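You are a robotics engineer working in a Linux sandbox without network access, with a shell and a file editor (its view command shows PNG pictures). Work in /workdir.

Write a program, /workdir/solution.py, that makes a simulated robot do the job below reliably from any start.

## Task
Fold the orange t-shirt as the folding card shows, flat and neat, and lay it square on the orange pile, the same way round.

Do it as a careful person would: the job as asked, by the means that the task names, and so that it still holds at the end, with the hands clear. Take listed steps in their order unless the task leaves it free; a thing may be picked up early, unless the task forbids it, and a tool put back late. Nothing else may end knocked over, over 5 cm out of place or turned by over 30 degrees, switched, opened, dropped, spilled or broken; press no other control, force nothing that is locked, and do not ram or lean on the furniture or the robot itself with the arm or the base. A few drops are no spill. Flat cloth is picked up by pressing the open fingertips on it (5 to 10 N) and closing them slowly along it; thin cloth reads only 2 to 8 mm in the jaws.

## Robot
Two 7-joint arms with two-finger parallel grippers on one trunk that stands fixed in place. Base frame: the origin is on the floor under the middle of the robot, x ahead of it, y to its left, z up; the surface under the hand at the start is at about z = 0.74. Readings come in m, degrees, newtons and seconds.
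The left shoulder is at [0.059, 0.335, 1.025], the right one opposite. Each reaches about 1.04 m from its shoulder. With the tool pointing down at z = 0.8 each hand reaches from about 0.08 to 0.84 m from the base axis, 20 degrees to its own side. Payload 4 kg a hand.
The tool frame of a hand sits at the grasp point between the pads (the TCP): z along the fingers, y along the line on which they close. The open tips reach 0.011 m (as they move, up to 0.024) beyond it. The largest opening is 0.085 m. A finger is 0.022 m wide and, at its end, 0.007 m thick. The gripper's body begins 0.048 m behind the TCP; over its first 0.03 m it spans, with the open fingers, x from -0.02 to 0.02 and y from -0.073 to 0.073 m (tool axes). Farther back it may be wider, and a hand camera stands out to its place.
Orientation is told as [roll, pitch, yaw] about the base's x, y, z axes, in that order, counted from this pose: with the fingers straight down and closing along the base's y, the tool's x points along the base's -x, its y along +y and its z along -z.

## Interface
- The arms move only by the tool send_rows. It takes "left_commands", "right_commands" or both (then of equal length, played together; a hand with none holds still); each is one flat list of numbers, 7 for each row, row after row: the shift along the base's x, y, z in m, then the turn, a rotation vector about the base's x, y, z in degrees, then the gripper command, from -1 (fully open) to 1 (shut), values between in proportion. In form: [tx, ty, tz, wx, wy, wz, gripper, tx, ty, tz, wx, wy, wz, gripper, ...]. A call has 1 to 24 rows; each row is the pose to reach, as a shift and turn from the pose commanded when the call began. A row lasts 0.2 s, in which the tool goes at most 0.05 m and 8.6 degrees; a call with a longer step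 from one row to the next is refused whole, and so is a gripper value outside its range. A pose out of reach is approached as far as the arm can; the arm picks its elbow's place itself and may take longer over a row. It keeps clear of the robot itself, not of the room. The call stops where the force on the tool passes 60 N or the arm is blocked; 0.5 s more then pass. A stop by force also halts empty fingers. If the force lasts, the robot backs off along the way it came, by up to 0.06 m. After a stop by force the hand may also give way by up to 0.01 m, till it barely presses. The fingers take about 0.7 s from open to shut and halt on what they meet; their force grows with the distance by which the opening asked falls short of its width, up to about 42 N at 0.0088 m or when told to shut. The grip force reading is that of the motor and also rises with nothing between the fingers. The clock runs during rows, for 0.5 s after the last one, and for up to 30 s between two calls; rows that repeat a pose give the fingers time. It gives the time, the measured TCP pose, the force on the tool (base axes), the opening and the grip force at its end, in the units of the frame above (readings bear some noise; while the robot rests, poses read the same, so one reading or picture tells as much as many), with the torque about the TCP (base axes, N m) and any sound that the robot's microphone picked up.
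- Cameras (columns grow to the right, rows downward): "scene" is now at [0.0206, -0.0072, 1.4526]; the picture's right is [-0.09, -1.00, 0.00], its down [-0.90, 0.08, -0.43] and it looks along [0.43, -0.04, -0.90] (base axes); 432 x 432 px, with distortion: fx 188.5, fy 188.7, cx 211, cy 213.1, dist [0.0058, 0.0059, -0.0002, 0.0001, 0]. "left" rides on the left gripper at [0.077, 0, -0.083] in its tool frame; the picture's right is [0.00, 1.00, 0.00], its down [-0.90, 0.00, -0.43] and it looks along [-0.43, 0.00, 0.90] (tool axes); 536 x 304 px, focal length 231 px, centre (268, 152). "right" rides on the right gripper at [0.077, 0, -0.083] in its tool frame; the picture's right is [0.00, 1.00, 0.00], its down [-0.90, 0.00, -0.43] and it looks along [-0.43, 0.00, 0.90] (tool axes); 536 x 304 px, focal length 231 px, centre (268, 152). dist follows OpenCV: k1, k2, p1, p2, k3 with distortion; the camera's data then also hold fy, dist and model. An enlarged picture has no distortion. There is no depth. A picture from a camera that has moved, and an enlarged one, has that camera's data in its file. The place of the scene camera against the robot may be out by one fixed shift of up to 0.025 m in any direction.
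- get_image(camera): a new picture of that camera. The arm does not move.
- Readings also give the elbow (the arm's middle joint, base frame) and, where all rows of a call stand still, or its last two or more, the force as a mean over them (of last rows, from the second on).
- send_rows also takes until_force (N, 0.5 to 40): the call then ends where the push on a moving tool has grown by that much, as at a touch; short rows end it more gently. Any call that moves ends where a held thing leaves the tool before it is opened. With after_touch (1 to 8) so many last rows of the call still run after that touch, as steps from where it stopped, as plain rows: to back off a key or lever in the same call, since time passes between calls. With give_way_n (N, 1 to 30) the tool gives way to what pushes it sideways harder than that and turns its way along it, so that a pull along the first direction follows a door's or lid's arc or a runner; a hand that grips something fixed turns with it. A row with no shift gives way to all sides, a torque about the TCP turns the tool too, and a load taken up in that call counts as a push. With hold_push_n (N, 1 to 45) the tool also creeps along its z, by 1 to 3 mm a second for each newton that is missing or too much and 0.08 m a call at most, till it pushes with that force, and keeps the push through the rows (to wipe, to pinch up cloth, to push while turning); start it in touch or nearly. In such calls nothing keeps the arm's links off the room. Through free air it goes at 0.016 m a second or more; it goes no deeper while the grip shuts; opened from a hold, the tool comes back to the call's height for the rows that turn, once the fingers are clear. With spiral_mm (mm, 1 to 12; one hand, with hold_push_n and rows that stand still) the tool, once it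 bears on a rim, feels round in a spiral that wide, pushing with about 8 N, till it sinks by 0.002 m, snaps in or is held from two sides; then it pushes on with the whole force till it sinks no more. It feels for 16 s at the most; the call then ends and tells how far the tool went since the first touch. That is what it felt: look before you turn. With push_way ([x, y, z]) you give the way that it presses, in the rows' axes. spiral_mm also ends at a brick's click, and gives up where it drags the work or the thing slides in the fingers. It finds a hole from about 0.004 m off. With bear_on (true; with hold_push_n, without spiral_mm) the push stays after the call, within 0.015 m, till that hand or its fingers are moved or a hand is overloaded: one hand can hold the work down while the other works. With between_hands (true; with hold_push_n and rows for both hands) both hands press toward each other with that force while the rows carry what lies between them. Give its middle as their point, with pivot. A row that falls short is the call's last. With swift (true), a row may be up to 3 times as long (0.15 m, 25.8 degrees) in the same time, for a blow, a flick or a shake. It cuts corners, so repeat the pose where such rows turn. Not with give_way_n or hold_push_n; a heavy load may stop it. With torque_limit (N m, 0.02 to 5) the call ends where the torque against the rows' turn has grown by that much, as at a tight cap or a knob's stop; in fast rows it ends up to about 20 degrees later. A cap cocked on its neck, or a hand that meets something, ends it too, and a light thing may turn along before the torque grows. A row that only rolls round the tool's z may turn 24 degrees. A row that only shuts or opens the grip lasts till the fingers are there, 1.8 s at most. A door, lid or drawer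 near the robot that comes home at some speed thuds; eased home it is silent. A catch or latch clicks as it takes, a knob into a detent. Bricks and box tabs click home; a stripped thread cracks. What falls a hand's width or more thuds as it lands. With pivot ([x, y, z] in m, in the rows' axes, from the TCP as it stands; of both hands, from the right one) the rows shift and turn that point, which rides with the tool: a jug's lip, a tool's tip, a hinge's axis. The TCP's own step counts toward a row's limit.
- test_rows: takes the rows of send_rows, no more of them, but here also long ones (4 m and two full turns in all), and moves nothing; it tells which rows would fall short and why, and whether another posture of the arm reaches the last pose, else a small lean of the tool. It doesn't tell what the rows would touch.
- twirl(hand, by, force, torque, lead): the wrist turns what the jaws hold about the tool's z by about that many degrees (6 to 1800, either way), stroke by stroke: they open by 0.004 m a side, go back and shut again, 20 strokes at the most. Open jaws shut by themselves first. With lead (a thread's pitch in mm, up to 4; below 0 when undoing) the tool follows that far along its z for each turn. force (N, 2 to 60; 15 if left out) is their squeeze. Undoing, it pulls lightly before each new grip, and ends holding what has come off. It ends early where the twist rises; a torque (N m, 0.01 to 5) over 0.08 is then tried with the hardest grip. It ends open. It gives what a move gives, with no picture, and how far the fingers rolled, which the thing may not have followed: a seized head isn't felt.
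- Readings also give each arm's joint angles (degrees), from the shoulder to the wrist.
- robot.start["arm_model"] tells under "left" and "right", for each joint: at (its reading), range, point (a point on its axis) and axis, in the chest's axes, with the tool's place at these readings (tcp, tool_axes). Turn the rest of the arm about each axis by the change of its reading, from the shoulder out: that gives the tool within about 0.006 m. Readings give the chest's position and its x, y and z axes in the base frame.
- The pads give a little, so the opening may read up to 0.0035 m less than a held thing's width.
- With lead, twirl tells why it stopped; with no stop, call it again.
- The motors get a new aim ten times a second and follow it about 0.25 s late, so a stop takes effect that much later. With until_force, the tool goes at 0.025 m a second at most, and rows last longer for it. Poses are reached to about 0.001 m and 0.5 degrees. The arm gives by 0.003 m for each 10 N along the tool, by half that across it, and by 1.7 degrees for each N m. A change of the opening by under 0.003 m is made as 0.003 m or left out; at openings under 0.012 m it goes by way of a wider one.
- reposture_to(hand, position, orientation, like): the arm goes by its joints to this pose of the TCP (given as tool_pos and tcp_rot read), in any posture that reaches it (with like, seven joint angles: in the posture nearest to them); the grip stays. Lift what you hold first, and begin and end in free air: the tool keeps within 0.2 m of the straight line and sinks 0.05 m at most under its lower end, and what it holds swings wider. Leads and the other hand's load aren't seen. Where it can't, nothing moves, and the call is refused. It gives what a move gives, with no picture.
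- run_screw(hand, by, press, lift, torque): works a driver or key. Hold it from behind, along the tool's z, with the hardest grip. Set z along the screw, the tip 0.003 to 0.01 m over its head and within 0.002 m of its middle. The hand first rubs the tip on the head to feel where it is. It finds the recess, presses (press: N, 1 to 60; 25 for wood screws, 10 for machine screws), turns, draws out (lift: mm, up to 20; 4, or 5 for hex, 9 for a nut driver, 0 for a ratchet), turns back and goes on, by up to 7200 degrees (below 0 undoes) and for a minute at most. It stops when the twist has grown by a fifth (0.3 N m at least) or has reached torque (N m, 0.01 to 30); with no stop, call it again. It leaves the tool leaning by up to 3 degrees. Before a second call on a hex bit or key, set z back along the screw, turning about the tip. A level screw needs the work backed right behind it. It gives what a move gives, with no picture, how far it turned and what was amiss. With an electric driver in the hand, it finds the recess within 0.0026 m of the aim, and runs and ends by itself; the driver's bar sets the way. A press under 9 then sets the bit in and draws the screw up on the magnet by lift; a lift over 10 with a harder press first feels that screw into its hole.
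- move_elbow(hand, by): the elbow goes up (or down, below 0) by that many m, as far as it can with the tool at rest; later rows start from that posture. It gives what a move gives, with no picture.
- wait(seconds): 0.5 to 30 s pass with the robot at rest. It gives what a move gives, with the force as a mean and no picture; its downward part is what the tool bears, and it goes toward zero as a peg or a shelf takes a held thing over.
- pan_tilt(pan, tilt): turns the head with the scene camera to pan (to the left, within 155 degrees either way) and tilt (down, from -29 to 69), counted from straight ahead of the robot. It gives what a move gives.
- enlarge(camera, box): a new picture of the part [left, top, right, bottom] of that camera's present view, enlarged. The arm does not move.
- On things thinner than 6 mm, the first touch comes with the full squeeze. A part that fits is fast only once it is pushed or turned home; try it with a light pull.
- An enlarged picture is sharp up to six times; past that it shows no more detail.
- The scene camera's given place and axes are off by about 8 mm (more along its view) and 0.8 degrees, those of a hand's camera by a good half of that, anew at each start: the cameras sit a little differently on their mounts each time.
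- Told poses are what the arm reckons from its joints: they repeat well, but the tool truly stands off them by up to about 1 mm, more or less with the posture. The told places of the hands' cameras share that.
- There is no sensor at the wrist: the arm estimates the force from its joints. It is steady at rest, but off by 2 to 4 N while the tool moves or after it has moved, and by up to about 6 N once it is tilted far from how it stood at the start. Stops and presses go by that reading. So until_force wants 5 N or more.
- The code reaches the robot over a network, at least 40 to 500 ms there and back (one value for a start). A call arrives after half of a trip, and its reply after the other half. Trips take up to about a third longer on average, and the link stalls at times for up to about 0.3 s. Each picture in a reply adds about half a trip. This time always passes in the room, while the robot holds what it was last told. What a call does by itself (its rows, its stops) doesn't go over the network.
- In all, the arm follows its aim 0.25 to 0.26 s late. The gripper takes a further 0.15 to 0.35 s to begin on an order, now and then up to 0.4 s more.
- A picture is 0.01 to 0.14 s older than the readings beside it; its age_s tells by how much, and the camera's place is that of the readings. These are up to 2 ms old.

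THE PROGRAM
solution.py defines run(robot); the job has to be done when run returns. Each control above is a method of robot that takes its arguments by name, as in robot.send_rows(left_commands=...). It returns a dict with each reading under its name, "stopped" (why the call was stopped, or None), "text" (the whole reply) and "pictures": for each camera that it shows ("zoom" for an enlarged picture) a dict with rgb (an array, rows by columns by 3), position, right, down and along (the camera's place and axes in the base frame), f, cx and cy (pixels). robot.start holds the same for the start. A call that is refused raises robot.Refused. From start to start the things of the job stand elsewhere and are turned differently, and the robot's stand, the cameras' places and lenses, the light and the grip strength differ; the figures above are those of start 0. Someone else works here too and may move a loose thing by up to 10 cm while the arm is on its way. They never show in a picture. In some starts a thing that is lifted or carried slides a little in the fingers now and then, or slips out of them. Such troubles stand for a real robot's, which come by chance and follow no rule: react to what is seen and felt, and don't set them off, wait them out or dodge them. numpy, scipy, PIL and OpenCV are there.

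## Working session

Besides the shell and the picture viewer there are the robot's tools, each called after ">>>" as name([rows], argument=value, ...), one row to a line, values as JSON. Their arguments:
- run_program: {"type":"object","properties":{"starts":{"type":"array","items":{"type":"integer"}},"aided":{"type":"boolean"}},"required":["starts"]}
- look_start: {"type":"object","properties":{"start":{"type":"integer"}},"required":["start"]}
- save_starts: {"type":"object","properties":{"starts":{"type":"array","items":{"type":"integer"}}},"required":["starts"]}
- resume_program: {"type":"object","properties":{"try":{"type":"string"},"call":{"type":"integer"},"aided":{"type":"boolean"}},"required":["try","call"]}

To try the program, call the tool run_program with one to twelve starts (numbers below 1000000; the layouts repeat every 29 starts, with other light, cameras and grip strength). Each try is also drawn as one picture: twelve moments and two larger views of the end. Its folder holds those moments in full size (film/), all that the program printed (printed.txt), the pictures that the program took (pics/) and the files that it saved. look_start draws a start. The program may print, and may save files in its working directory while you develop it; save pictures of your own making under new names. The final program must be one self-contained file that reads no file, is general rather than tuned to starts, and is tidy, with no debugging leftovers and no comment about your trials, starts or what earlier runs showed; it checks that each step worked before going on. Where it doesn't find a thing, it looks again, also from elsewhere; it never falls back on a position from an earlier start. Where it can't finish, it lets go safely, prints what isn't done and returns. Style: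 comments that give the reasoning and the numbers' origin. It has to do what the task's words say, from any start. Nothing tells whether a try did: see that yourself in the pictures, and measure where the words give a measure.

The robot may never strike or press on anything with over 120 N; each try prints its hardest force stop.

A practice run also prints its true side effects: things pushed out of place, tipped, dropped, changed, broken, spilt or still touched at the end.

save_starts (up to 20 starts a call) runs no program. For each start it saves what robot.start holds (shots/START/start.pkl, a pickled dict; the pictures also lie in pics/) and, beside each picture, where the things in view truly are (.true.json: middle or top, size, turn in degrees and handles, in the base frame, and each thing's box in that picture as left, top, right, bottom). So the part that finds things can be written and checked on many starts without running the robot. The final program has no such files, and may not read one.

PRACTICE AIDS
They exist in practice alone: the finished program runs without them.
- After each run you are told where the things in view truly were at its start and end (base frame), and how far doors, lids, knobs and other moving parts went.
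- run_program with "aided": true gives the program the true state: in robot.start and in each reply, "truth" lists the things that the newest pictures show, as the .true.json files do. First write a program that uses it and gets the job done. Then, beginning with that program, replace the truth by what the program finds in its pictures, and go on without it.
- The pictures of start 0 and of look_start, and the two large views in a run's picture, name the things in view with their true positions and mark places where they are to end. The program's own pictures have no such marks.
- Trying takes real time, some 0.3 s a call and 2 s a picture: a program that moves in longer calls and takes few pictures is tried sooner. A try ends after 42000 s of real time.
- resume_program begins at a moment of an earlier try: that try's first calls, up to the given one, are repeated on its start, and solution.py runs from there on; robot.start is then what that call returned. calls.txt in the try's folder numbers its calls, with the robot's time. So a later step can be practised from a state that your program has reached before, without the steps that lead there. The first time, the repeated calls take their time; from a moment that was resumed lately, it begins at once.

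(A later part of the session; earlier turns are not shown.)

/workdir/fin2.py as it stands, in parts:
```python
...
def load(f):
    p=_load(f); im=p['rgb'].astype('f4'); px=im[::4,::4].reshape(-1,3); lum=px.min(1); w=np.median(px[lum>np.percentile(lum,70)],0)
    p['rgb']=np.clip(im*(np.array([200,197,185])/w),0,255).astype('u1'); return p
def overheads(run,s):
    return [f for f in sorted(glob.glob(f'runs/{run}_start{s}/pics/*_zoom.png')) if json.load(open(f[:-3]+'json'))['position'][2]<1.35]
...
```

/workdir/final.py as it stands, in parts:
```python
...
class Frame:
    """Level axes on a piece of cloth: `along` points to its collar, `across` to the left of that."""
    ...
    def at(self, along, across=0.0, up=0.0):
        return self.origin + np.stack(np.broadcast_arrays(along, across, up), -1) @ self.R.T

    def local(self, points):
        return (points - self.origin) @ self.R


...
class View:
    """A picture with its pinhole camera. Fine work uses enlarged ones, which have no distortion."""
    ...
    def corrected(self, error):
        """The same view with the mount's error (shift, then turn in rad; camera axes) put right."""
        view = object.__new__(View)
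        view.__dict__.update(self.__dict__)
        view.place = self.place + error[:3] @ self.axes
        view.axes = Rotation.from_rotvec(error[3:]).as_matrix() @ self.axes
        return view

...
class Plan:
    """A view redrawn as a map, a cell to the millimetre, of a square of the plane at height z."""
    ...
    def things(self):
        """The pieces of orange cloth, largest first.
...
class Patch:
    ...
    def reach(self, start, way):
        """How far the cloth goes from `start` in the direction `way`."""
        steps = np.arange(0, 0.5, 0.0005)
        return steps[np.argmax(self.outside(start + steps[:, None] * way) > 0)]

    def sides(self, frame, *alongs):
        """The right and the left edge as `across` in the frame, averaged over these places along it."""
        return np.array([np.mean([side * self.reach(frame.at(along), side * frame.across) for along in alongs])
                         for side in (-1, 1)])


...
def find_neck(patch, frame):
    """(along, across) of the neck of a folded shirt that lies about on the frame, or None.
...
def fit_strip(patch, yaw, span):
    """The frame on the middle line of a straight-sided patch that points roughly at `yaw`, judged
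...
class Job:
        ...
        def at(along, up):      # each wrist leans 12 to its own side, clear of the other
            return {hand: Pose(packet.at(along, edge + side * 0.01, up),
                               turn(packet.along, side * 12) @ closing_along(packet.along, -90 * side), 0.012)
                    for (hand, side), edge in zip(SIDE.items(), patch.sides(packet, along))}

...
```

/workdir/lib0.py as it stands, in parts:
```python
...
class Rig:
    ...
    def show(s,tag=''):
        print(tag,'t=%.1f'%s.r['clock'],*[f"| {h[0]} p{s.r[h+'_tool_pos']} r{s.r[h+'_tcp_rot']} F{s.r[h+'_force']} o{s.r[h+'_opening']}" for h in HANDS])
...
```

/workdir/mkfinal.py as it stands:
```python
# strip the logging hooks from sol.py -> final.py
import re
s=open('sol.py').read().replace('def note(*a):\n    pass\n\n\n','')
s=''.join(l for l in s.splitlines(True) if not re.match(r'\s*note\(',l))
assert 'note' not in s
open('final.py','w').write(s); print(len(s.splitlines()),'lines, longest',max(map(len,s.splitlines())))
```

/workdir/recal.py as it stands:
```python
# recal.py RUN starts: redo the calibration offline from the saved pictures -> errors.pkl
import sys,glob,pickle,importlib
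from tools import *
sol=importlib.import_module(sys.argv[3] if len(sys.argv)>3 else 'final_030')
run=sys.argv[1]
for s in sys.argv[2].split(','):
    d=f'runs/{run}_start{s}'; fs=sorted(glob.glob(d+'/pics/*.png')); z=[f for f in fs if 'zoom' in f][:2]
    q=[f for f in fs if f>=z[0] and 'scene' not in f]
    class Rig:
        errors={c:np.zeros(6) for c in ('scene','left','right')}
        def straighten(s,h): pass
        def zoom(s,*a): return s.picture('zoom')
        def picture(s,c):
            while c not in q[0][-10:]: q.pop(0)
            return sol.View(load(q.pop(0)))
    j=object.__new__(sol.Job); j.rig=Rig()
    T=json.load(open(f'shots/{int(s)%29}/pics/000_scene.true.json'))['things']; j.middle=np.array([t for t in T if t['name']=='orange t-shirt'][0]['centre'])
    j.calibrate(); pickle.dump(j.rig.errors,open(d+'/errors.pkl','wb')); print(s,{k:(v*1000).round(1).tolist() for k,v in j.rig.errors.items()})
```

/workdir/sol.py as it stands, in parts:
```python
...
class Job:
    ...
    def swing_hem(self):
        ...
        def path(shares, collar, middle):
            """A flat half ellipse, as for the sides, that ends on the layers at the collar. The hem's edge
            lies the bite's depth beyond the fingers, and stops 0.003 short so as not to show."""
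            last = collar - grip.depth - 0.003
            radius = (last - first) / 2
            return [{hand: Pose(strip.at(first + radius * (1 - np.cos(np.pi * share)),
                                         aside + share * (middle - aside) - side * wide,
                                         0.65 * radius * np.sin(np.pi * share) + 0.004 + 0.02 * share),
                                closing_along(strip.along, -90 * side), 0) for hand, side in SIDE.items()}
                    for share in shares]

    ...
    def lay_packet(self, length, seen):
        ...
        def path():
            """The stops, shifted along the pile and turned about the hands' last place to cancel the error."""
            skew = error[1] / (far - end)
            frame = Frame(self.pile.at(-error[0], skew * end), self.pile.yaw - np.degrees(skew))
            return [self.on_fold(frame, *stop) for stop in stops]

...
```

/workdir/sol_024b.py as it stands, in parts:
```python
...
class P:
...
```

View /workdir/v/a.png

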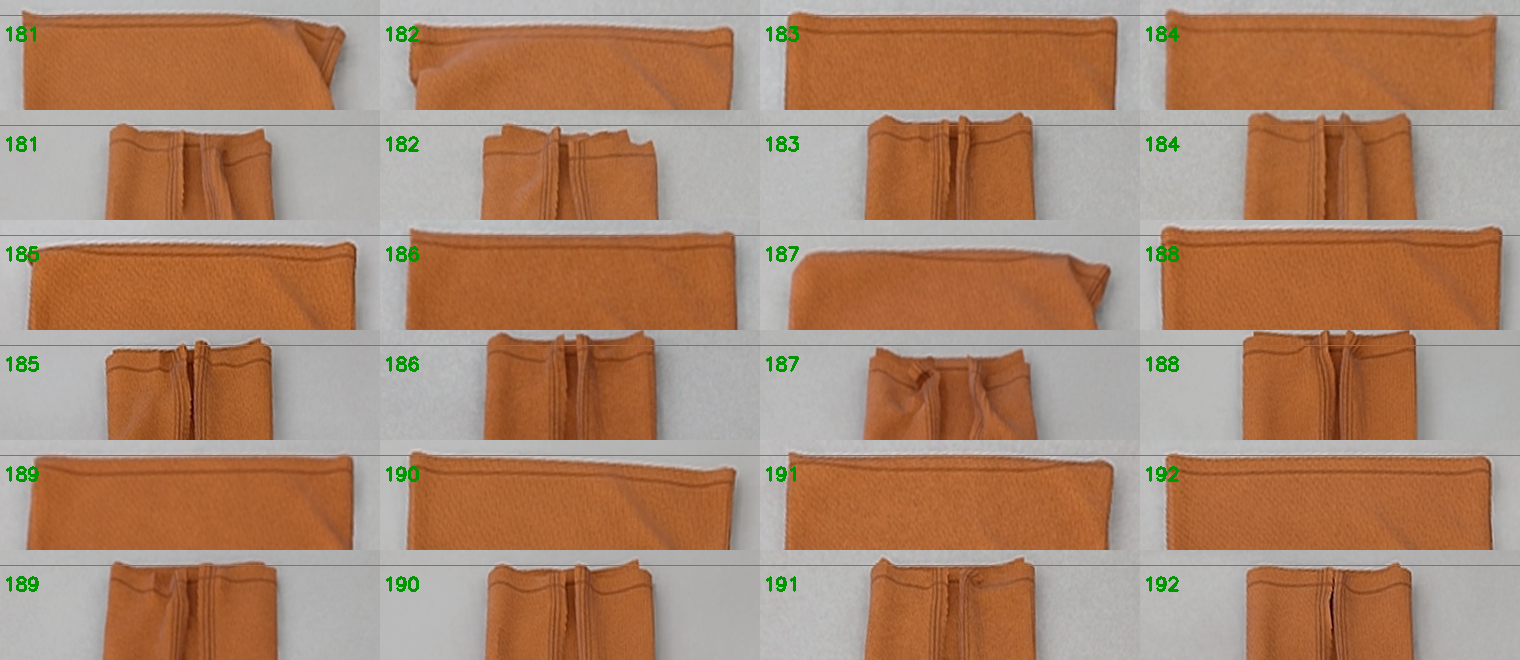

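```bash
cd /workdir && python3 - <<'E'
import glob,json,numpy as np
bad={181:1,182:1,185:1,187:2,191:1,195:1,196:2,197:3,203:2,204:2}
R=[]
for s in range(181,205):
    d=glob.glob(f'runs/03[06]_start{s}')[0]; L=[l.split() for l in open(d+'/calls.txt') if l[0].isdigit()]
    t=np.array([float(l[1]) for l in L]); dt=np.diff(t); g=[x for x,l in zip(dt,L[1:]) if l[3]=='enlarge']
    T=json.load(open(f'shots/{s%29}/pics/000_scene.true.json'))['things']; sh=[t for t in T if t['name']=='orange t-shirt'][0]; card=[t for t in T if 'card' in t['name']]
    x0=np.array(sh['own_corners'])[:2,0].mean()
    R.append((np.mean(g),s,bad.get(s,0),round(card[0]['centre'][0]-x0,3) if card else None, card[0].get('size') if card else None))
for r in sorted(R): print('%.2f'%r[0],*r[1:])
E
cat runs/036_start197/calls.txt | sed -n 14,30p; ls runs/036_start197/film
```

```text
0.17 182 1 None None
0.20 185 1 0.567 [0.42, 0.173, 0.265]
0.21 196 2 None None
0.22 183 0 0.548 [0.42, 0.173, 0.265]
0.23 200 0 0.55 [0.42, 0.173, 0.265]
0.23 193 0 0.564 [0.42, 0.173, 0.265]
0.25 199 0 0.548 [0.42, 0.173, 0.265]
0.27 195 1 0.57 [0.42, 0.173, 0.265]
0.29 194 0 0.576 [0.42, 0.173, 0.265]
0.30 190 0 0.569 [0.42, 0.173, 0.265]
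0.32 204 2 0.562 [0.42, 0.173, 0.265]
0.32 203 2 0.555 [0.42, 0.173, 0.265]
0.34 189 0 0.55 [0.42, 0.173, 0.265]
0.34 201 0 0.558 [0.42, 0.173, 0.265]
0.34 184 0 0.536 [0.42, 0.173, 0.265]
0.37 191 1 0.588 [0.42, 0.173, 0.265]
0.40 197 3 0.562 [0.42, 0.173, 0.265]
0.45 181 1 0.564 [0.42, 0.173, 0.265]
0.49 192 0 0.532 [0.42, 0.173, 0.265]
0.50 198 0 0.548 [0.42, 0.173, 0.265]
0.50 188 0 0.571 [0.42, 0.173, 0.265]
0.51 187 2 None None
0.57 186 0 0.548 [0.42, 0.173, 0.265]
0.78 202 0 0.561 [0.42, 0.173, 0.265]
14 29.9 s enlarge
15 33.2 s send_rows
16 33.4 s enlarge
17 35.4 s send_rows
18 38.4 s send_rows
19 40.3 s send_rows
20 43.7 s send_rows
21 49.0 s send_rows
22 50.6 s send_rows
23 51.7 s send_rows
24 54.8 s send_rows
25 56.6 s reposture_to
26 58.6 s reposture_to
27 58.9 s enlarge
28 59.6 s enlarge
29 64.0 s send_rows
30 64.2 s enlarge
00_0s.png
01_27s.png
02_44s.png
03_64s.png
04_86s.png
05_108s.png
06_123s.png
07_147s.png
08_177s.png
09_208s.png
10_244s.png
11_276s.png
```

```bash
cd /workdir && python3 recal.py 036 $(seq -s, 193 204) final_036 >/dev/null && cat > t6.py <<'E'
import sys,glob,pickle
from tools import *
import final as sol
from fin2 import overheads
TR={193:(0.604,0.373),194:(0.464,0.426),195:(0.598,0.398),196:(0.563,0.241),197:(0.457,0.378),198:(0.585,0.395),199:(0.522,0.419),200:(0.618,0.464),201:(0.639,0.434),202:(0.544,0.444),203:(0.559,0.399),204:(0.623,0.359)}
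for s,tn in TR.items():
    E=pickle.load(open(f'runs/036_start{s}/errors.pkl','rb')); o=overheads('036',s)
    T=json.load(open(f'shots/{s%29}/pics/000_scene.true.json'))['things']; t=max([t for t in T if t['name'].startswith('folded')],key=lambda t:t['centre'][2]); TP=sol.Frame([*t['centre'][:2],0.782],t['yaw']+90)
    v=sol.View(load(o[0])).corrected(E['left']); p=min(sol.Plan(v,TP.origin,0.23,0.7715).things(),key=lambda q:np.linalg.norm(q.middle-TP.origin))
    way=p.middle-p.print; fr=sol.fit_strip(p,np.degrees(np.arctan2(way[1],way[0])),0.07); al=fr.local(p.outline)[:,0]; P=sol.Frame(fr.at((al.min()+al.max())/2,0,0.042),fr.yaw)
    out=[]
    for f in [f for f in sorted(glob.glob(f'runs/036_start{s}/pics/*_right.png')) if f>o[0]]:
        v=sol.View(load(f)).corrected(E['right']); q=sol.Plan(v,P.at(0.05),0.15,0.794).things()[0]; n=sol.find_neck(q,P)
        if n is None: out.append('None'); continue
        e=q.sides(P,n[0]-0.045,n[0]-0.03)[0]; out.append('n(%.0f %.0f) e %.0f off(%.0f %.0f)'%(*n*1000,e*1000,n[0]*1000-95,(n[1]+e+0.09)*500))
    v=sol.View(load(o[-1])).corrected(E['left']); q=min(sol.Plan(v,P.origin,0.23,0.795).things(),key=lambda q:np.linalg.norm(q.middle-TP.origin))
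    print(s,'pile err',(TP.local(P.origin)[:2]*1000).round(),'%.1f'%(P.yaw-TP.yaw),'size %.0f %.0f |'%(np.ptp(al)*1000,np.ptp(p.sides(P,0))*1000),' ; '.join(out),'| true neck',(TP.local(np.r_[tn,0])[:2]*1000).round(),'sides',(q.sides(TP,0.06,0.075)*1000).round(),(q.sides(TP,-0.08)*1000).round(),'fold %.0f'%(-1000*q.reach(TP.at(0),-TP.along)))
E
python3 t6.py
```

```text
193 pile err [-1.  0.] -0.2 size 221 180 | n(97 14) e -84 off(2 10) ; n(97 4) e -92 off(2 1) | true neck [116.   2.] sides [-94.  86.] [-84.  82.] fold -111
194 pile err [-3.  2.] 0.1 size 222 180 | n(102 13) e -88 off(6 8) | true neck [109.  14.] sides [-86.  94.] [-82.  88.] fold -116
195 pile err [-0.  1.] 0.4 size 220 180 | n(94 2) e -83 off(-1 4) | true neck [105.   2.] sides [-83.  88.] [-83.  84.] fold -116
196 pile err [-1.  0.] 0.2 size 221 181 | n(98 -10) e -96 off(4 -8) | true neck [112. -13.] sides [-97.  86.] [-82.  91.] fold -110
197 pile err [-1.  0.] -0.1 size 222 180 | n(98 22) e -84 off(3 14) ; n(97 13) e -83 off(2 10) ; n(98 4) e -83 off(2 5) | true neck [107.   3.] sides [-84.  88.] [-82.  92.] fold -124
198 pile err [-2.  3.] -0.1 size 222 181 | n(98 -6) e -94 off(2 -5) | true neck [109.  -4.] sides [-88.  92.] [-84.  91.] fold -120
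199 pile err [ 0. -0.] 0.2 size 220 179 | n(100 -11) e -91 off(6 -6) | true neck [119. -13.] sides [-95.  86.] [-87.  87.] fold -104
200 pile err [-0.  0.] 0.3 size 223 181 | n(100 6) e -92 off(5 2) | true neck [115.   4.] sides [-92.  88.] [-84.  87.] fold -106
201 pile err [-1. -0.] 0.4 size 221 180 | n(103 -12) e -92 off(8 -7) | true neck [119. -17.] sides [-94.  86.] [-84.  84.] fold -107
202 pile err [-1.  0.] 0.8 size 221 180 | n(104 -10) e -96 off(9 -8) ; n(100 -3) e -96 off(5 -5) | true neck [108.  -4.] sides [-94.  90.] [-84.  82.] fold -120
203 pile err [ 0. -0.] 0.4 size 221 179 | n(98 -3) e -91 off(3 -2) | true neck [114.  -3.] sides [-90.  86.] [-85.  86.] fold -109
204 pile err [-1.  1.] 0.4 size 221 180 | n(100 0) e -87 off(5 2) | true neck [114.  -1.] sides [-86.  90.] [-86.  90.] fold -109
```

```bash
cd /workdir && python3 - <<'E'
s=open('sol.py').read()
old='''            """A flat half ellipse, as for the sides, that ends on the layers at the collar. The hem's edge
            lies the bite's depth beyond the fingers, and stops 0.003 short so as not to show."""
            last = collar - grip.depth - 0.003
'''
new='''            """A flat half ellipse, as for the sides, that ends on the layers at the collar. The hem's edge
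            lies the bite's depth beyond the fingers. It goes 0.008 past the collar, since the grip on the
            fold will draw it back by some 0.02."""
            last = collar - grip.depth + 0.008
'''
assert old in s; s=s.replace(old,new)
old='''            """The stops, shifted along the pile and turned about the hands' last place to cancel the error."""
            skew = error[1] / (far - end)
            frame = Frame(self.pile.at(-error[0], skew * end), self.pile.yaw - np.degrees(skew))
'''
new='''            """The stops, shifted along the pile and turned to cancel the error. The pivot lies 0.05 behind
            the pile, so that the fold goes a little aside instead of coming out much aslant."""
            pivot = -far - 0.05
            skew = error[1] / (far - pivot)
            frame = Frame(self.pile.at(-error[0], skew * pivot), self.pile.yaw - np.degrees(skew))
'''
assert old in s; s=s.replace(old,new)
open('sol.py','w').write(s)
E
python3 mkfinal.py && cp final.py solution.py && python3 fake.py 3 20 28 2>&1 | cut -c1-200
```

```text
1170 lines, longest 119
The shirt is folded and lies square on its pile.
3 miny -0.399 gap 0.101 j7 172 t 187 pinches 5 cam 0.143 (5, 3) (4, False, (1, 1), [[0.15, 0.13, 1.39], [0.16, -0.0, 1.1], [0.16, -0.0, 0.88]], [[0.12, -0.16, 1.41], [0.17, -0.1, 1.1], [0.17, -0.11, 0
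The shirt is folded and lies square on its pile.
20 miny -0.369 gap 0.116 j7 172 t 186 pinches 5 cam 0.143 (4, 3) 
The shirt is folded and lies square on its pile.
28 miny -0.431 gap 0.085 j7 162 t 185 pinches 5 cam 0.143 (5, 3) (5, True, (0, 1), [[0.35, 0.48, 1.3], [0.43, 0.73, 1.12], [0.43, 0.61, 0.94]], [[0.24, 0.03, 1.15], [0.25, 0.34, 1.12], [0.34, 0.42, 0.
```

>>> run_program(starts=[205,206,207,208,209,210,211,212,213,214,215,216])

```text
start 205: the program ran to its end; ended at 283 s after 134 calls; force stops 0; side effects: none; picture: runs/037_start205/film.png
truly, at the start (base frame, m): orange t-shirt middle [0.463, -0.078, 0.742], its own corners (two of the hem, then the upper outer ends) [[0.223, 0.077, 0.742], [0.24, -0.256, 0.742], [0.591, -0.324, 0.743], [0.565, 0.18, 0.743]], the middle of its top edge [0.666, -0.067, 0.742], 100% lying open; folding card middle [0.786, 0.147, 0.873], turned -88.0 degrees; folded orange t-shirt middle [0.49, 0.355, 0.771], turned -114.0 degrees; folded orange t-shirt middle [0.499, 0.36, 0.75], turned -116.0 degrees
truly, at the end (base frame, m): orange t-shirt middle [0.485, 0.359, 0.793], its own corners (two of the hem, then the upper outer ends) [[0.588, 0.349, 0.789], [0.553, 0.3, 0.791], [0.519, 0.372, 0.79], [0.494, 0.305, 0.794]], the middle of its top edge [0.591, 0.313, 0.783], 27% lying open; folded orange t-shirt middle [0.49, 0.355, 0.771], turned -114.0 degrees; folded orange t-shirt middle [0.499, 0.36, 0.75], turned -116.0 degrees; folding card middle [0.786, 0.147, 0.873], turned -88.0 degrees
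The shirt is folded and lies square on its pile.

start 206: the program ran to its end; ended at 251 s after 130 calls; force stops 0; side effects: none; picture: runs/037_start206/film.png
truly, at the start (base frame, m): orange t-shirt middle [0.45, -0.003, 0.742], its own corners (two of the hem, then the upper outer ends) [[0.216, 0.16, 0.742], [0.222, -0.173, 0.742], [0.569, -0.253, 0.743], [0.56, 0.251, 0.743]], the middle of its top edge [0.653, 0.001, 0.742], 100% lying open; folded orange t-shirt middle [0.368, 0.358, 0.771], turned -98.0 degrees; folding card middle [0.792, 0.227, 0.873], turned -86.0 degrees; folded orange t-shirt middle [0.378, 0.354, 0.75], turned -100.0 degrees
truly, at the end (base frame, m): orange t-shirt middle [0.357, 0.361, 0.793], its own corners (two of the hem, then the upper outer ends) [[0.451, 0.372, 0.789], [0.452, 0.322, 0.786], [0.386, 0.385, 0.79], [0.381, 0.327, 0.794]], the middle of its top edge [0.471, 0.35, 0.783], 27% lying open; folded orange t-shirt middle [0.368, 0.358, 0.771], turned -98.0 degrees; folded orange t-shirt middle [0.378, 0.354, 0.75], turned -100.0 degrees; folding card middle [0.792, 0.227, 0.873], turned -86.0 degrees
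The shirt is folded and lies square on its pile.

start 207: the program ran to its end; ended at 280 s after 127 calls; force stops 0; side effects: none; picture: runs/037_start207/film.png
truly, at the start (base frame, m): orange t-shirt middle [0.46, 0.084, 0.742], its own corners (two of the hem, then the upper outer ends) [[0.219, 0.237, 0.742], [0.239, -0.096, 0.742], [0.59, -0.161, 0.743], [0.559, 0.343, 0.743]], the middle of its top edge [0.663, 0.096, 0.742], 100% lying open; folded orange t-shirt middle [0.377, 0.449, 0.771], turned -108.0 degrees; folded orange t-shirt middle [0.387, 0.45, 0.75], turned -110.0 degrees; folding card middle [0.783, 0.234, 0.873], turned -92.0 degrees
truly, at the end (base frame, m): orange t-shirt middle [0.369, 0.452, 0.794], its own corners (two of the hem, then the upper outer ends) [[0.465, 0.454, 0.793], [0.445, 0.405, 0.793], [0.4, 0.468, 0.794], [0.401, 0.424, 0.795]], the middle of its top edge [0.479, 0.417, 0.783], 26% lying open; folded orange t-shirt middle [0.377, 0.448, 0.771], turned -108.0 degrees; folded orange t-shirt middle [0.387, 0.45, 0.75], turned -110.0 degrees; folding card middle [0.783, 0.234, 0.873], turned -92.0 degrees
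The shirt is folded and lies square on its pile.

start 208: the program ran to its end; ended at 277 s after 129 calls; force stops 0; side effects: none; picture: runs/037_start208/film.png
truly, at the start (base frame, m): orange t-shirt middle [0.476, -0.013, 0.742], its own corners (two of the hem, then the upper outer ends) [[0.235, 0.14, 0.742], [0.255, -0.192, 0.742], [0.605, -0.258, 0.743], [0.576, 0.246, 0.743]], the middle of its top edge [0.679, -0.001, 0.742], 100% lying open; folded orange t-shirt middle [0.432, 0.456, 0.771], turned -100.0 degrees; folded orange t-shirt middle [0.442, 0.454, 0.75], turned -103.0 degrees
truly, at the end (base frame, m): orange t-shirt middle [0.439, 0.459, 0.793], its own corners (two of the hem, then the upper outer ends) [[0.521, 0.46, 0.79], [0.499, 0.416, 0.793], [0.495, 0.484, 0.791], [0.482, 0.431, 0.795]], the middle of its top edge [0.55, 0.447, 0.774], 27% lying open; folded orange t-shirt middle [0.432, 0.456, 0.771], turned -100.0 degrees; folded orange t-shirt middle [0.442, 0.454, 0.75], turned -103.0 degrees; folding card middle [0.811, 0.218, 0.873], turned -90.0 degrees
The shirt is folded and lies square on its pile.

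start 209: the program ran to its end; ended at 245 s after 127 calls; force stops 0; side effects: none; picture: runs/037_start209/film.png
truly, at the start (base frame, m): orange t-shirt middle [0.439, 0.003, 0.742], its own corners (two of the hem, then the upper outer ends) [[0.199, 0.157, 0.742], [0.217, -0.176, 0.742], [0.567, -0.243, 0.743], [0.54, 0.26, 0.743]], the middle of its top edge [0.642, 0.013, 0.742], 100% lying open; folded orange t-shirt middle [0.386, 0.521, 0.771], turned -92.0 degrees; folded orange t-shirt middle [0.396, 0.522, 0.75], turned -95.0 degrees; folding card middle [0.808, 0.194, 0.873], turned -90.0 degrees
truly, at the end (base frame, m): orange t-shirt middle [0.392, 0.52, 0.794], its own corners (two of the hem, then the upper outer ends) [[0.487, 0.548, 0.787], [0.477, 0.495, 0.783], [0.417, 0.545, 0.79], [0.422, 0.505, 0.795]], the middle of its top edge [0.502, 0.507, 0.778], 26% lying open; folded orange t-shirt middle [0.386, 0.521, 0.771], turned -92.0 degrees; folded orange t-shirt middle [0.396, 0.522, 0.75], turned -95.0 degrees; folding card middle [0.808, 0.194, 0.873], turned -90.0 degrees
The shirt is folded and lies square on its pile.

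start 210: the program ran to its end; ended at 260 s after 130 calls; force stops 0; side effects: none; picture: runs/037_start210/film.png
truly, at the start (base frame, m): orange t-shirt middle [0.514, -0.027, 0.742], its own corners (two of the hem, then the upper outer ends) [[0.265, 0.112, 0.742], [0.303, -0.219, 0.742], [0.657, -0.265, 0.743], [0.599, 0.237, 0.743]], the middle of its top edge [0.716, -0.004, 0.742], 100% lying open; folded orange t-shirt middle [0.53, 0.421, 0.771], turned -88.0 degrees; folded orange t-shirt middle [0.541, 0.426, 0.75], turned -90.0 degrees; folding card middle [0.848, 0.186, 0.873], turned -91.0 degrees
truly, at the end (base frame, m): orange t-shirt middle [0.511, 0.419, 0.793], its own corners (two of the hem, then the upper outer ends) [[0.611, 0.435, 0.791], [0.613, 0.394, 0.789], [0.529, 0.464, 0.79], [0.542, 0.404, 0.794]], the middle of its top edge [0.622, 0.435, 0.789], 26% lying open; folded orange t-shirt middle [0.53, 0.421, 0.771], turned -88.0 degrees; folded orange t-shirt middle [0.541, 0.426, 0.75], turned -90.0 degrees; folding card middle [0.848, 0.186, 0.873], turned -91.0 degrees
The shirt is folded and lies square on its pile.

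start 211: the program ran to its end; ended at 257 s after 127 calls; force stops 0; side effects: none; picture: runs/037_start211/film.png
truly, at the start (base frame, m): orange t-shirt middle [0.523, -0.084, 0.742], its own corners (two of the hem, then the upper outer ends) [[0.282, 0.068, 0.742], [0.302, -0.264, 0.742], [0.653, -0.329, 0.743], [0.623, 0.174, 0.743]], the middle of its top edge [0.726, -0.072, 0.742], 100% lying open; folded orange t-shirt middle [0.495, 0.34, 0.771], turned -81.0 degrees; folded orange t-shirt middle [0.506, 0.351, 0.75], turned -84.0 degrees
truly, at the end (base frame, m): orange t-shirt middle [0.492, 0.344, 0.793], its own corners (two of the hem, then the upper outer ends) [[0.583, 0.395, 0.788], [0.591, 0.327, 0.787], [0.531, 0.372, 0.789], [0.507, 0.321, 0.802]], the middle of its top edge [0.604, 0.366, 0.783], 27% lying open; folded orange t-shirt middle [0.495, 0.34, 0.771], turned -81.0 degrees; folded orange t-shirt middle [0.506, 0.351, 0.75], turned -84.0 degrees
The shirt is folded and lies square on its pile.

start 212: the program ran to its end; ended at 272 s after 133 calls; force stops 0; side effects: none; picture: runs/037_start212/film.png
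truly, at the start (base frame, m): orange t-shirt middle [0.519, -0.02, 0.742], its own corners (two of the hem, then the upper outer ends) [[0.273, 0.124, 0.742], [0.304, -0.207, 0.742], [0.657, -0.261, 0.743], [0.61, 0.242, 0.743]], the middle of its top edge [0.721, -0.001, 0.742], 100% lying open; folded orange t-shirt middle [0.459, 0.366, 0.771], turned -81.0 degrees; folded orange t-shirt middle [0.47, 0.377, 0.75], turned -84.0 degrees; folding card middle [0.836, 0.287, 0.873], turned -85.0 degrees
truly, at the end (base frame, m): orange t-shirt middle [0.446, 0.361, 0.793], its own corners (two of the hem, then the upper outer ends) [[0.54, 0.392, 0.789], [0.544, 0.356, 0.79], [0.472, 0.413, 0.79], [0.481, 0.335, 0.794]], the middle of its top edge [0.556, 0.389, 0.784], 26% lying open; folded orange t-shirt middle [0.459, 0.366, 0.771], turned -81.0 degrees; folded orange t-shirt middle [0.47, 0.377, 0.75], turned -84.0 degrees; folding card middle [0.836, 0.287, 0.873], turned -85.0 degrees
The shirt is folded and lies square on its pile.

start 213: the program ran to its end; ended at 252 s after 129 calls; force stops 0; side effects: none; picture: runs/037_start213/film.png
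truly, at the start (base frame, m): orange t-shirt middle [0.477, -0.113, 0.742], its own corners (two of the hem, then the upper outer ends) [[0.232, 0.032, 0.742], [0.261, -0.3, 0.742], [0.614, -0.354, 0.743], [0.568, 0.148, 0.743]], the middle of its top edge [0.679, -0.095, 0.742], 100% lying open; folded orange t-shirt middle [0.469, 0.413, 0.771], turned -81.0 degrees; folding card middle [0.783, 0.125, 0.873], turned -91.0 degrees; folded orange t-shirt middle [0.48, 0.425, 0.75], turned -83.0 degrees
truly, at the end (base frame, m): orange t-shirt middle [0.461, 0.413, 0.793], its own corners (two of the hem, then the upper outer ends) [[0.551, 0.461, 0.791], [0.559, 0.414, 0.789], [0.453, 0.475, 0.79], [0.481, 0.401, 0.795]], the middle of its top edge [0.574, 0.428, 0.783], 26% lying open; folded orange t-shirt middle [0.469, 0.413, 0.771], turned -81.0 degrees; folded orange t-shirt middle [0.48, 0.425, 0.75], turned -83.0 degrees; folding card middle [0.783, 0.125, 0.873], turned -91.0 degrees
The shirt is folded and lies square on its pile.

start 214: the program ran to its end; ended at 284 s after 129 calls; force stops 0; side effects: none; picture: runs/037_start214/film.png
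truly, at the start (base frame, m): orange t-shirt middle [0.466, -0.029, 0.742], its own corners (two of the hem, then the upper outer ends) [[0.24, 0.144, 0.742], [0.23, -0.189, 0.742], [0.573, -0.285, 0.743], [0.588, 0.22, 0.743]], the middle of its top edge [0.669, -0.035, 0.742], 100% lying open; folded orange t-shirt middle [0.368, 0.364, 0.771], turned -95.0 degrees; folded orange t-shirt middle [0.378, 0.362, 0.75], turned -97.0 degrees; folding card middle [0.802, 0.211, 0.873], turned -93.0 degrees
truly, at the end (base frame, m): orange t-shirt middle [0.356, 0.361, 0.794], its own corners (two of the hem, then the upper outer ends) [[0.453, 0.373, 0.787], [0.44, 0.331, 0.794], [0.39, 0.376, 0.789], [0.386, 0.339, 0.794]], the middle of its top edge [0.471, 0.35, 0.783], 26% lying open; folded orange t-shirt middle [0.368, 0.364, 0.771], turned -95.0 degrees; folded orange t-shirt middle [0.378, 0.362, 0.75], turned -97.0 degrees; folding card middle [0.802, 0.211, 0.873], turned -93.0 degrees
The shirt is folded and lies square on its pile.

start 215: the program ran to its end; ended at 250 s after 131 calls; force stops 0; side effects: none; picture: runs/037_start215/film.png
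truly, at the start (base frame, m): orange t-shirt middle [0.472, 0.021, 0.742], its own corners (two of the hem, then the upper outer ends) [[0.227, 0.166, 0.742], [0.256, -0.165, 0.742], [0.608, -0.221, 0.743], [0.564, 0.282, 0.743]], the middle of its top edge [0.674, 0.038, 0.742], 100% lying open; folded orange t-shirt middle [0.521, 0.421, 0.771], turned -100.0 degrees; folded orange t-shirt middle [0.531, 0.419, 0.75], turned -103.0 degrees; folding card middle [0.789, 0.285, 0.873], turned -94.0 degrees
truly, at the end (base frame, m): orange t-shirt middle [0.521, 0.419, 0.793], its own corners (two of the hem, then the upper outer ends) [[0.626, 0.432, 0.787], [0.607, 0.366, 0.788], [0.55, 0.451, 0.79], [0.546, 0.396, 0.793]], the middle of its top edge [0.634, 0.401, 0.781], 27% lying open; folded orange t-shirt middle [0.521, 0.421, 0.771], turned -100.0 degrees; folded orange t-shirt middle [0.531, 0.419, 0.75], turned -103.0 degrees; folding card middle [0.789, 0.285, 0.873], turned -94.0 degrees
The shirt is folded and lies square on its pile.

start 216: the program ran to its end; ended at 240 s after 130 calls; force stops 0; side effects: none; picture: runs/037_start216/film.png
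truly, at the start (base frame, m): orange t-shirt middle [0.548, 0.078, 0.742], its own corners (two of the hem, then the upper outer ends) [[0.306, 0.229, 0.742], [0.328, -0.104, 0.742], [0.679, -0.167, 0.743], [0.646, 0.337, 0.743]], the middle of its top edge [0.751, 0.091, 0.742], 100% lying open; folded orange t-shirt middle [0.553, 0.465, 0.771], turned -68.0 degrees; folded orange t-shirt middle [0.561, 0.473, 0.75], turned -71.0 degrees
truly, at the end (base frame, m): orange t-shirt middle [0.551, 0.461, 0.793], its own corners (two of the hem, then the upper outer ends) [[0.636, 0.535, 0.787], [0.653, 0.471, 0.788], [0.568, 0.492, 0.79], [0.581, 0.456, 0.794]], the middle of its top edge [0.656, 0.498, 0.784], 26% lying open; folded orange t-shirt middle [0.553, 0.465, 0.771], turned -68.0 degrees; folded orange t-shirt middle [0.561, 0.473, 0.75], turned -71.0 degrees; folding card middle [0.908, 0.231, 0.873], turned -89.0 degrees
The shirt is folded and lies square on its pile.
```

```bash
cd /workdir; ls runs | tail -15; cmp final.py solution.py && echo same; cat fin2.py; python3 fin2.py 037 $(seq -s, 205 216) 4
```

```text
036_start202
036_start203
036_start204
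037_start205
037_start206
037_start207
037_start208
037_start209
037_start210
037_start211
037_start212
037_start213
037_start214
037_start215
037_start216
same
# fin2.py RUN starts ncol [both]: final overhead as a plan in the frame of the bare pile (same camera, same pose)
import sys,glob
from tools import *
import final as sol
_load=load
def load(f):
    p=_load(f); im=p['rgb'].astype('f4'); px=im[::4,::4].reshape(-1,3); lum=px.min(1); w=np.median(px[lum>np.percentile(lum,70)],0)
    p['rgb']=np.clip(im*(np.array([200,197,185])/w),0,255).astype('u1'); return p
def overheads(run,s):
    return [f for f in sorted(glob.glob(f'runs/{run}_start{s}/pics/*_zoom.png')) if json.load(open(f[:-3]+'json'))['position'][2]<1.35]
def pileframe(f):
    v=sol.View(load(f)); mid=v.points(np.array(v.rgb.shape[1::-1])/2,0.7715)
    patch=min(sol.Plan(v,mid,0.23,0.7715).things(),key=lambda p:np.linalg.norm(p.middle-mid))
    way=patch.middle-patch.print
    fr=sol.fit_strip(patch,np.degrees(np.arctan2(way[1],way[0])),0.07); al=fr.local(patch.outline)[:,0]
    return sol.Frame(fr.at((al.min()+al.max())/2,0,0.042),fr.yaw),patch
def draw(f,F,z,label):
    v=sol.View(load(f)); k=1250; a,c=np.meshgrid(np.arange(0.16,-0.16,-1/k),np.arange(0.14,-0.14,-1/k),indexing='ij')
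    im=cv2.remap(v.rgb,v.pixels(F.at(a,c,z-F.origin[2])).astype('f4'),None,cv2.INTER_CUBIC); im=np.clip(im*(200/np.percentile(im,88)),0,255).astype('u1')
    for d,col in ((0,(0,200,0)),(0.017,(90,90,255)),(-0.017,(90,90,255))):
        g=im.copy(); cv2.rectangle(g,(int((0.14-0.0945-d)*k),int((0.16-0.1145-d)*k)),(int((0.14+0.0945+d)*k),int((0.16+0.1145+d)*k)),col,1); im=cv2.addWeighted(im,0.5,g,0.5,0)
    cv2.putText(im,label,(3,16),0,0.6,(0,150,0),2); return im
if __name__=='__main__':
    run,starts,n=sys.argv[1:4]; ims=[]
    for s in starts.split(','):
        o=overheads(run,s); F,p0=pileframe(o[0])
        p=sol.Plan(sol.View(load(o[-1])),F.origin,0.23,0.79).things(); p=min(p,key=lambda q:np.linalg.norm(q.middle-F.origin))
        r0=F.local(p0.outline)[:,:2]*1000; r=F.local(p.outline)[:,:2]*1000
        print(s,len(o),'pile',r0.min(0).round(),r0.max(0).round(),'end',r.min(0).round(),r.max(0).round(),'print',(F.local(p.print)[:2]*1000).round())
        if len(sys.argv)>4: ims.append(draw(o[0],F,0.7715,s+' bare'))
        ims.append(draw(o[-1],F,0.793,s))
    save('v/a.png',tile(ims,int(n)))
205 2 pile [-110.  -90.] [110.  91.] end [-110.  -89.] [114.  96.] print [-31.  -3.]
206 2 pile [-109.  -89.] [109.  89.] end [-114.  -86.] [112.  91.] print [-41.   3.]
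207 2 pile [-110.  -90.] [110.  91.] end [-113.  -88.] [114.  91.] print [-34.  -4.]
208 2 pile [-110.  -90.] [110.  90.] end [-105.  -86.] [121.  99.] print [-16.   7.]
209 2 pile [-110.  -90.] [110.  90.] end [-106.  -94.] [119.  86.] print [-22.  -9.]
210 2 pile [-109.  -89.] [109.  89.] end [-119.  -94.] [104.  89.] print [-52.   5.]
211 2 pile [-110.  -91.] [110.  91.] end [-107.  -89.] [118.  97.] print [-29.   1.]
212 2 pile [-111.  -92.] [111.  92.] end [-118.  -97.] [116.  93.] print [-42.  -1.]
213 2 pile [-110.  -90.] [110.  91.] end [-109.  -93.] [117.  88.] print [-34.  -9.]
214 2 pile [-111.  -92.] [111.  92.] end [-118.  -93.] [116.  87.] print [-38.  -3.]
215 2 pile [-111.  -92.] [111.  91.] end [-106.  -97.] [122.  89.] print [-27.   2.]
216 2 pile [-110.  -91.] [110.  91.] end [-107.  -98.] [117.  87.] print [-35.  -4.]
```

View /workdir/v/a.png

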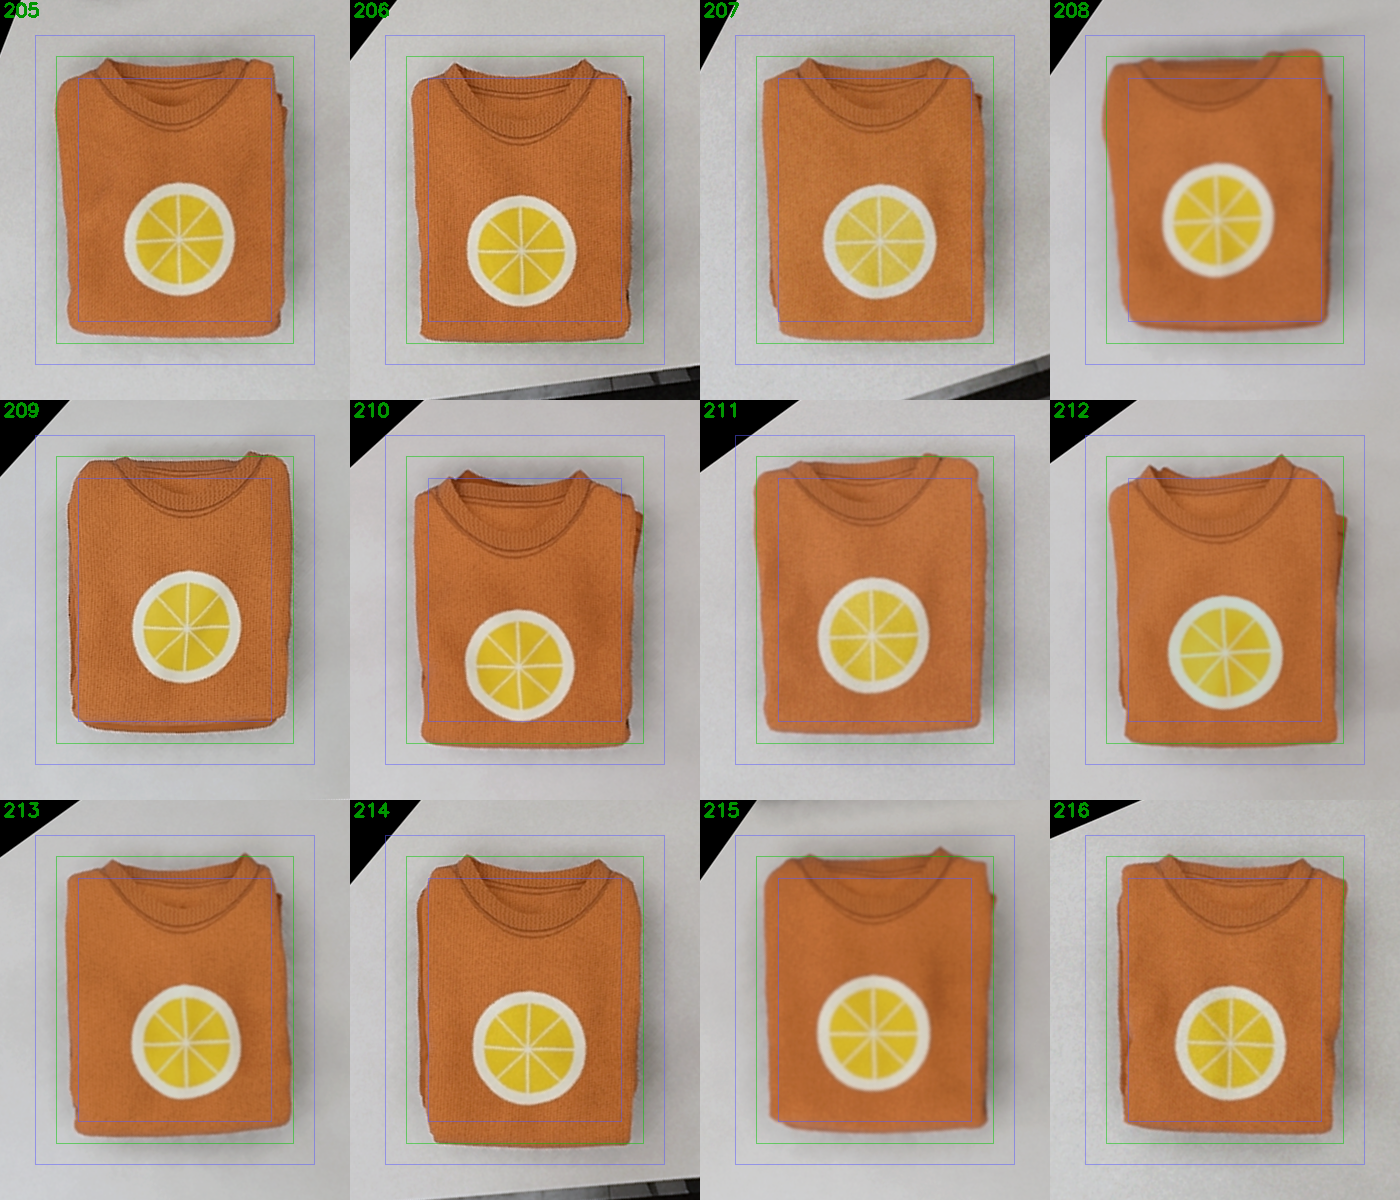

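```bash
cd /workdir; ls runs/037_start210 runs/037_start210/film; ls runs/037_start210/pics | tail -12; cat runs/037_start210/printed.txt; tail -12 runs/037_start210/calls.txt | cut -c1-220; ls *.py; cat NOTES* notes* 2>/dev/null | head -80
```

```text
runs/037_start210:
calls.txt
film
film.png
pics
printed.txt
solution.py

runs/037_start210/film:
00_0s.png
01_26s.png
02_41s.png
03_59s.png
04_82s.png
05_108s.png
06_123s.png
07_146s.png
08_173s.png
09_205s.png
10_229s.png
11_260s.png
109_zoom.json
109_zoom.png
115_zoom.json
115_zoom.png
117_zoom.json
117_zoom.png
120_right.json
120_right.png
156_left.json
156_left.png
157_zoom.json
157_zoom.png
The shirt is folded and lies square on its pile.
119 244.4 s send_rows
120 245.9 s send_rows
121 247.4 s send_rows
122 248.5 s send_rows
123 250.2 s send_rows
124 251.7 s send_rows
125 252.9 s send_rows
126 255.2 s send_rows
127 257.5 s send_rows
128 257.7 s get_image
129 258.0 s enlarge
130 260.4 s send_rows
col.py
col2.py
dev.py
dev_old.py
exp1.py
exp2.py
exp3.py
exp4.py
exp5.py
fake.py
fin.py
fin2.py
final.py
final_030.py
final_036.py
hang.py
judge.py
lib0.py
mkfinal.py
mkres.py
pat.py
pf.py
pf2.py
pick.py
po.py
recal.py
rv.py
sheet.py
sheet2.py
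sol.py
sol_010.py
sol_012.py
sol_014.py
sol_017.py
sol_024.py
sol_024b.py
sol_027.py
sol_028.py
sol_030.py
sol_036.py
solution.py
stages.py
stages2.py
stages3.py
t1.py
t2.py
t3.py
t4.py
t5.py
t6.py
tools.py
var.py
wb.py
wb2.py
zs.py
```

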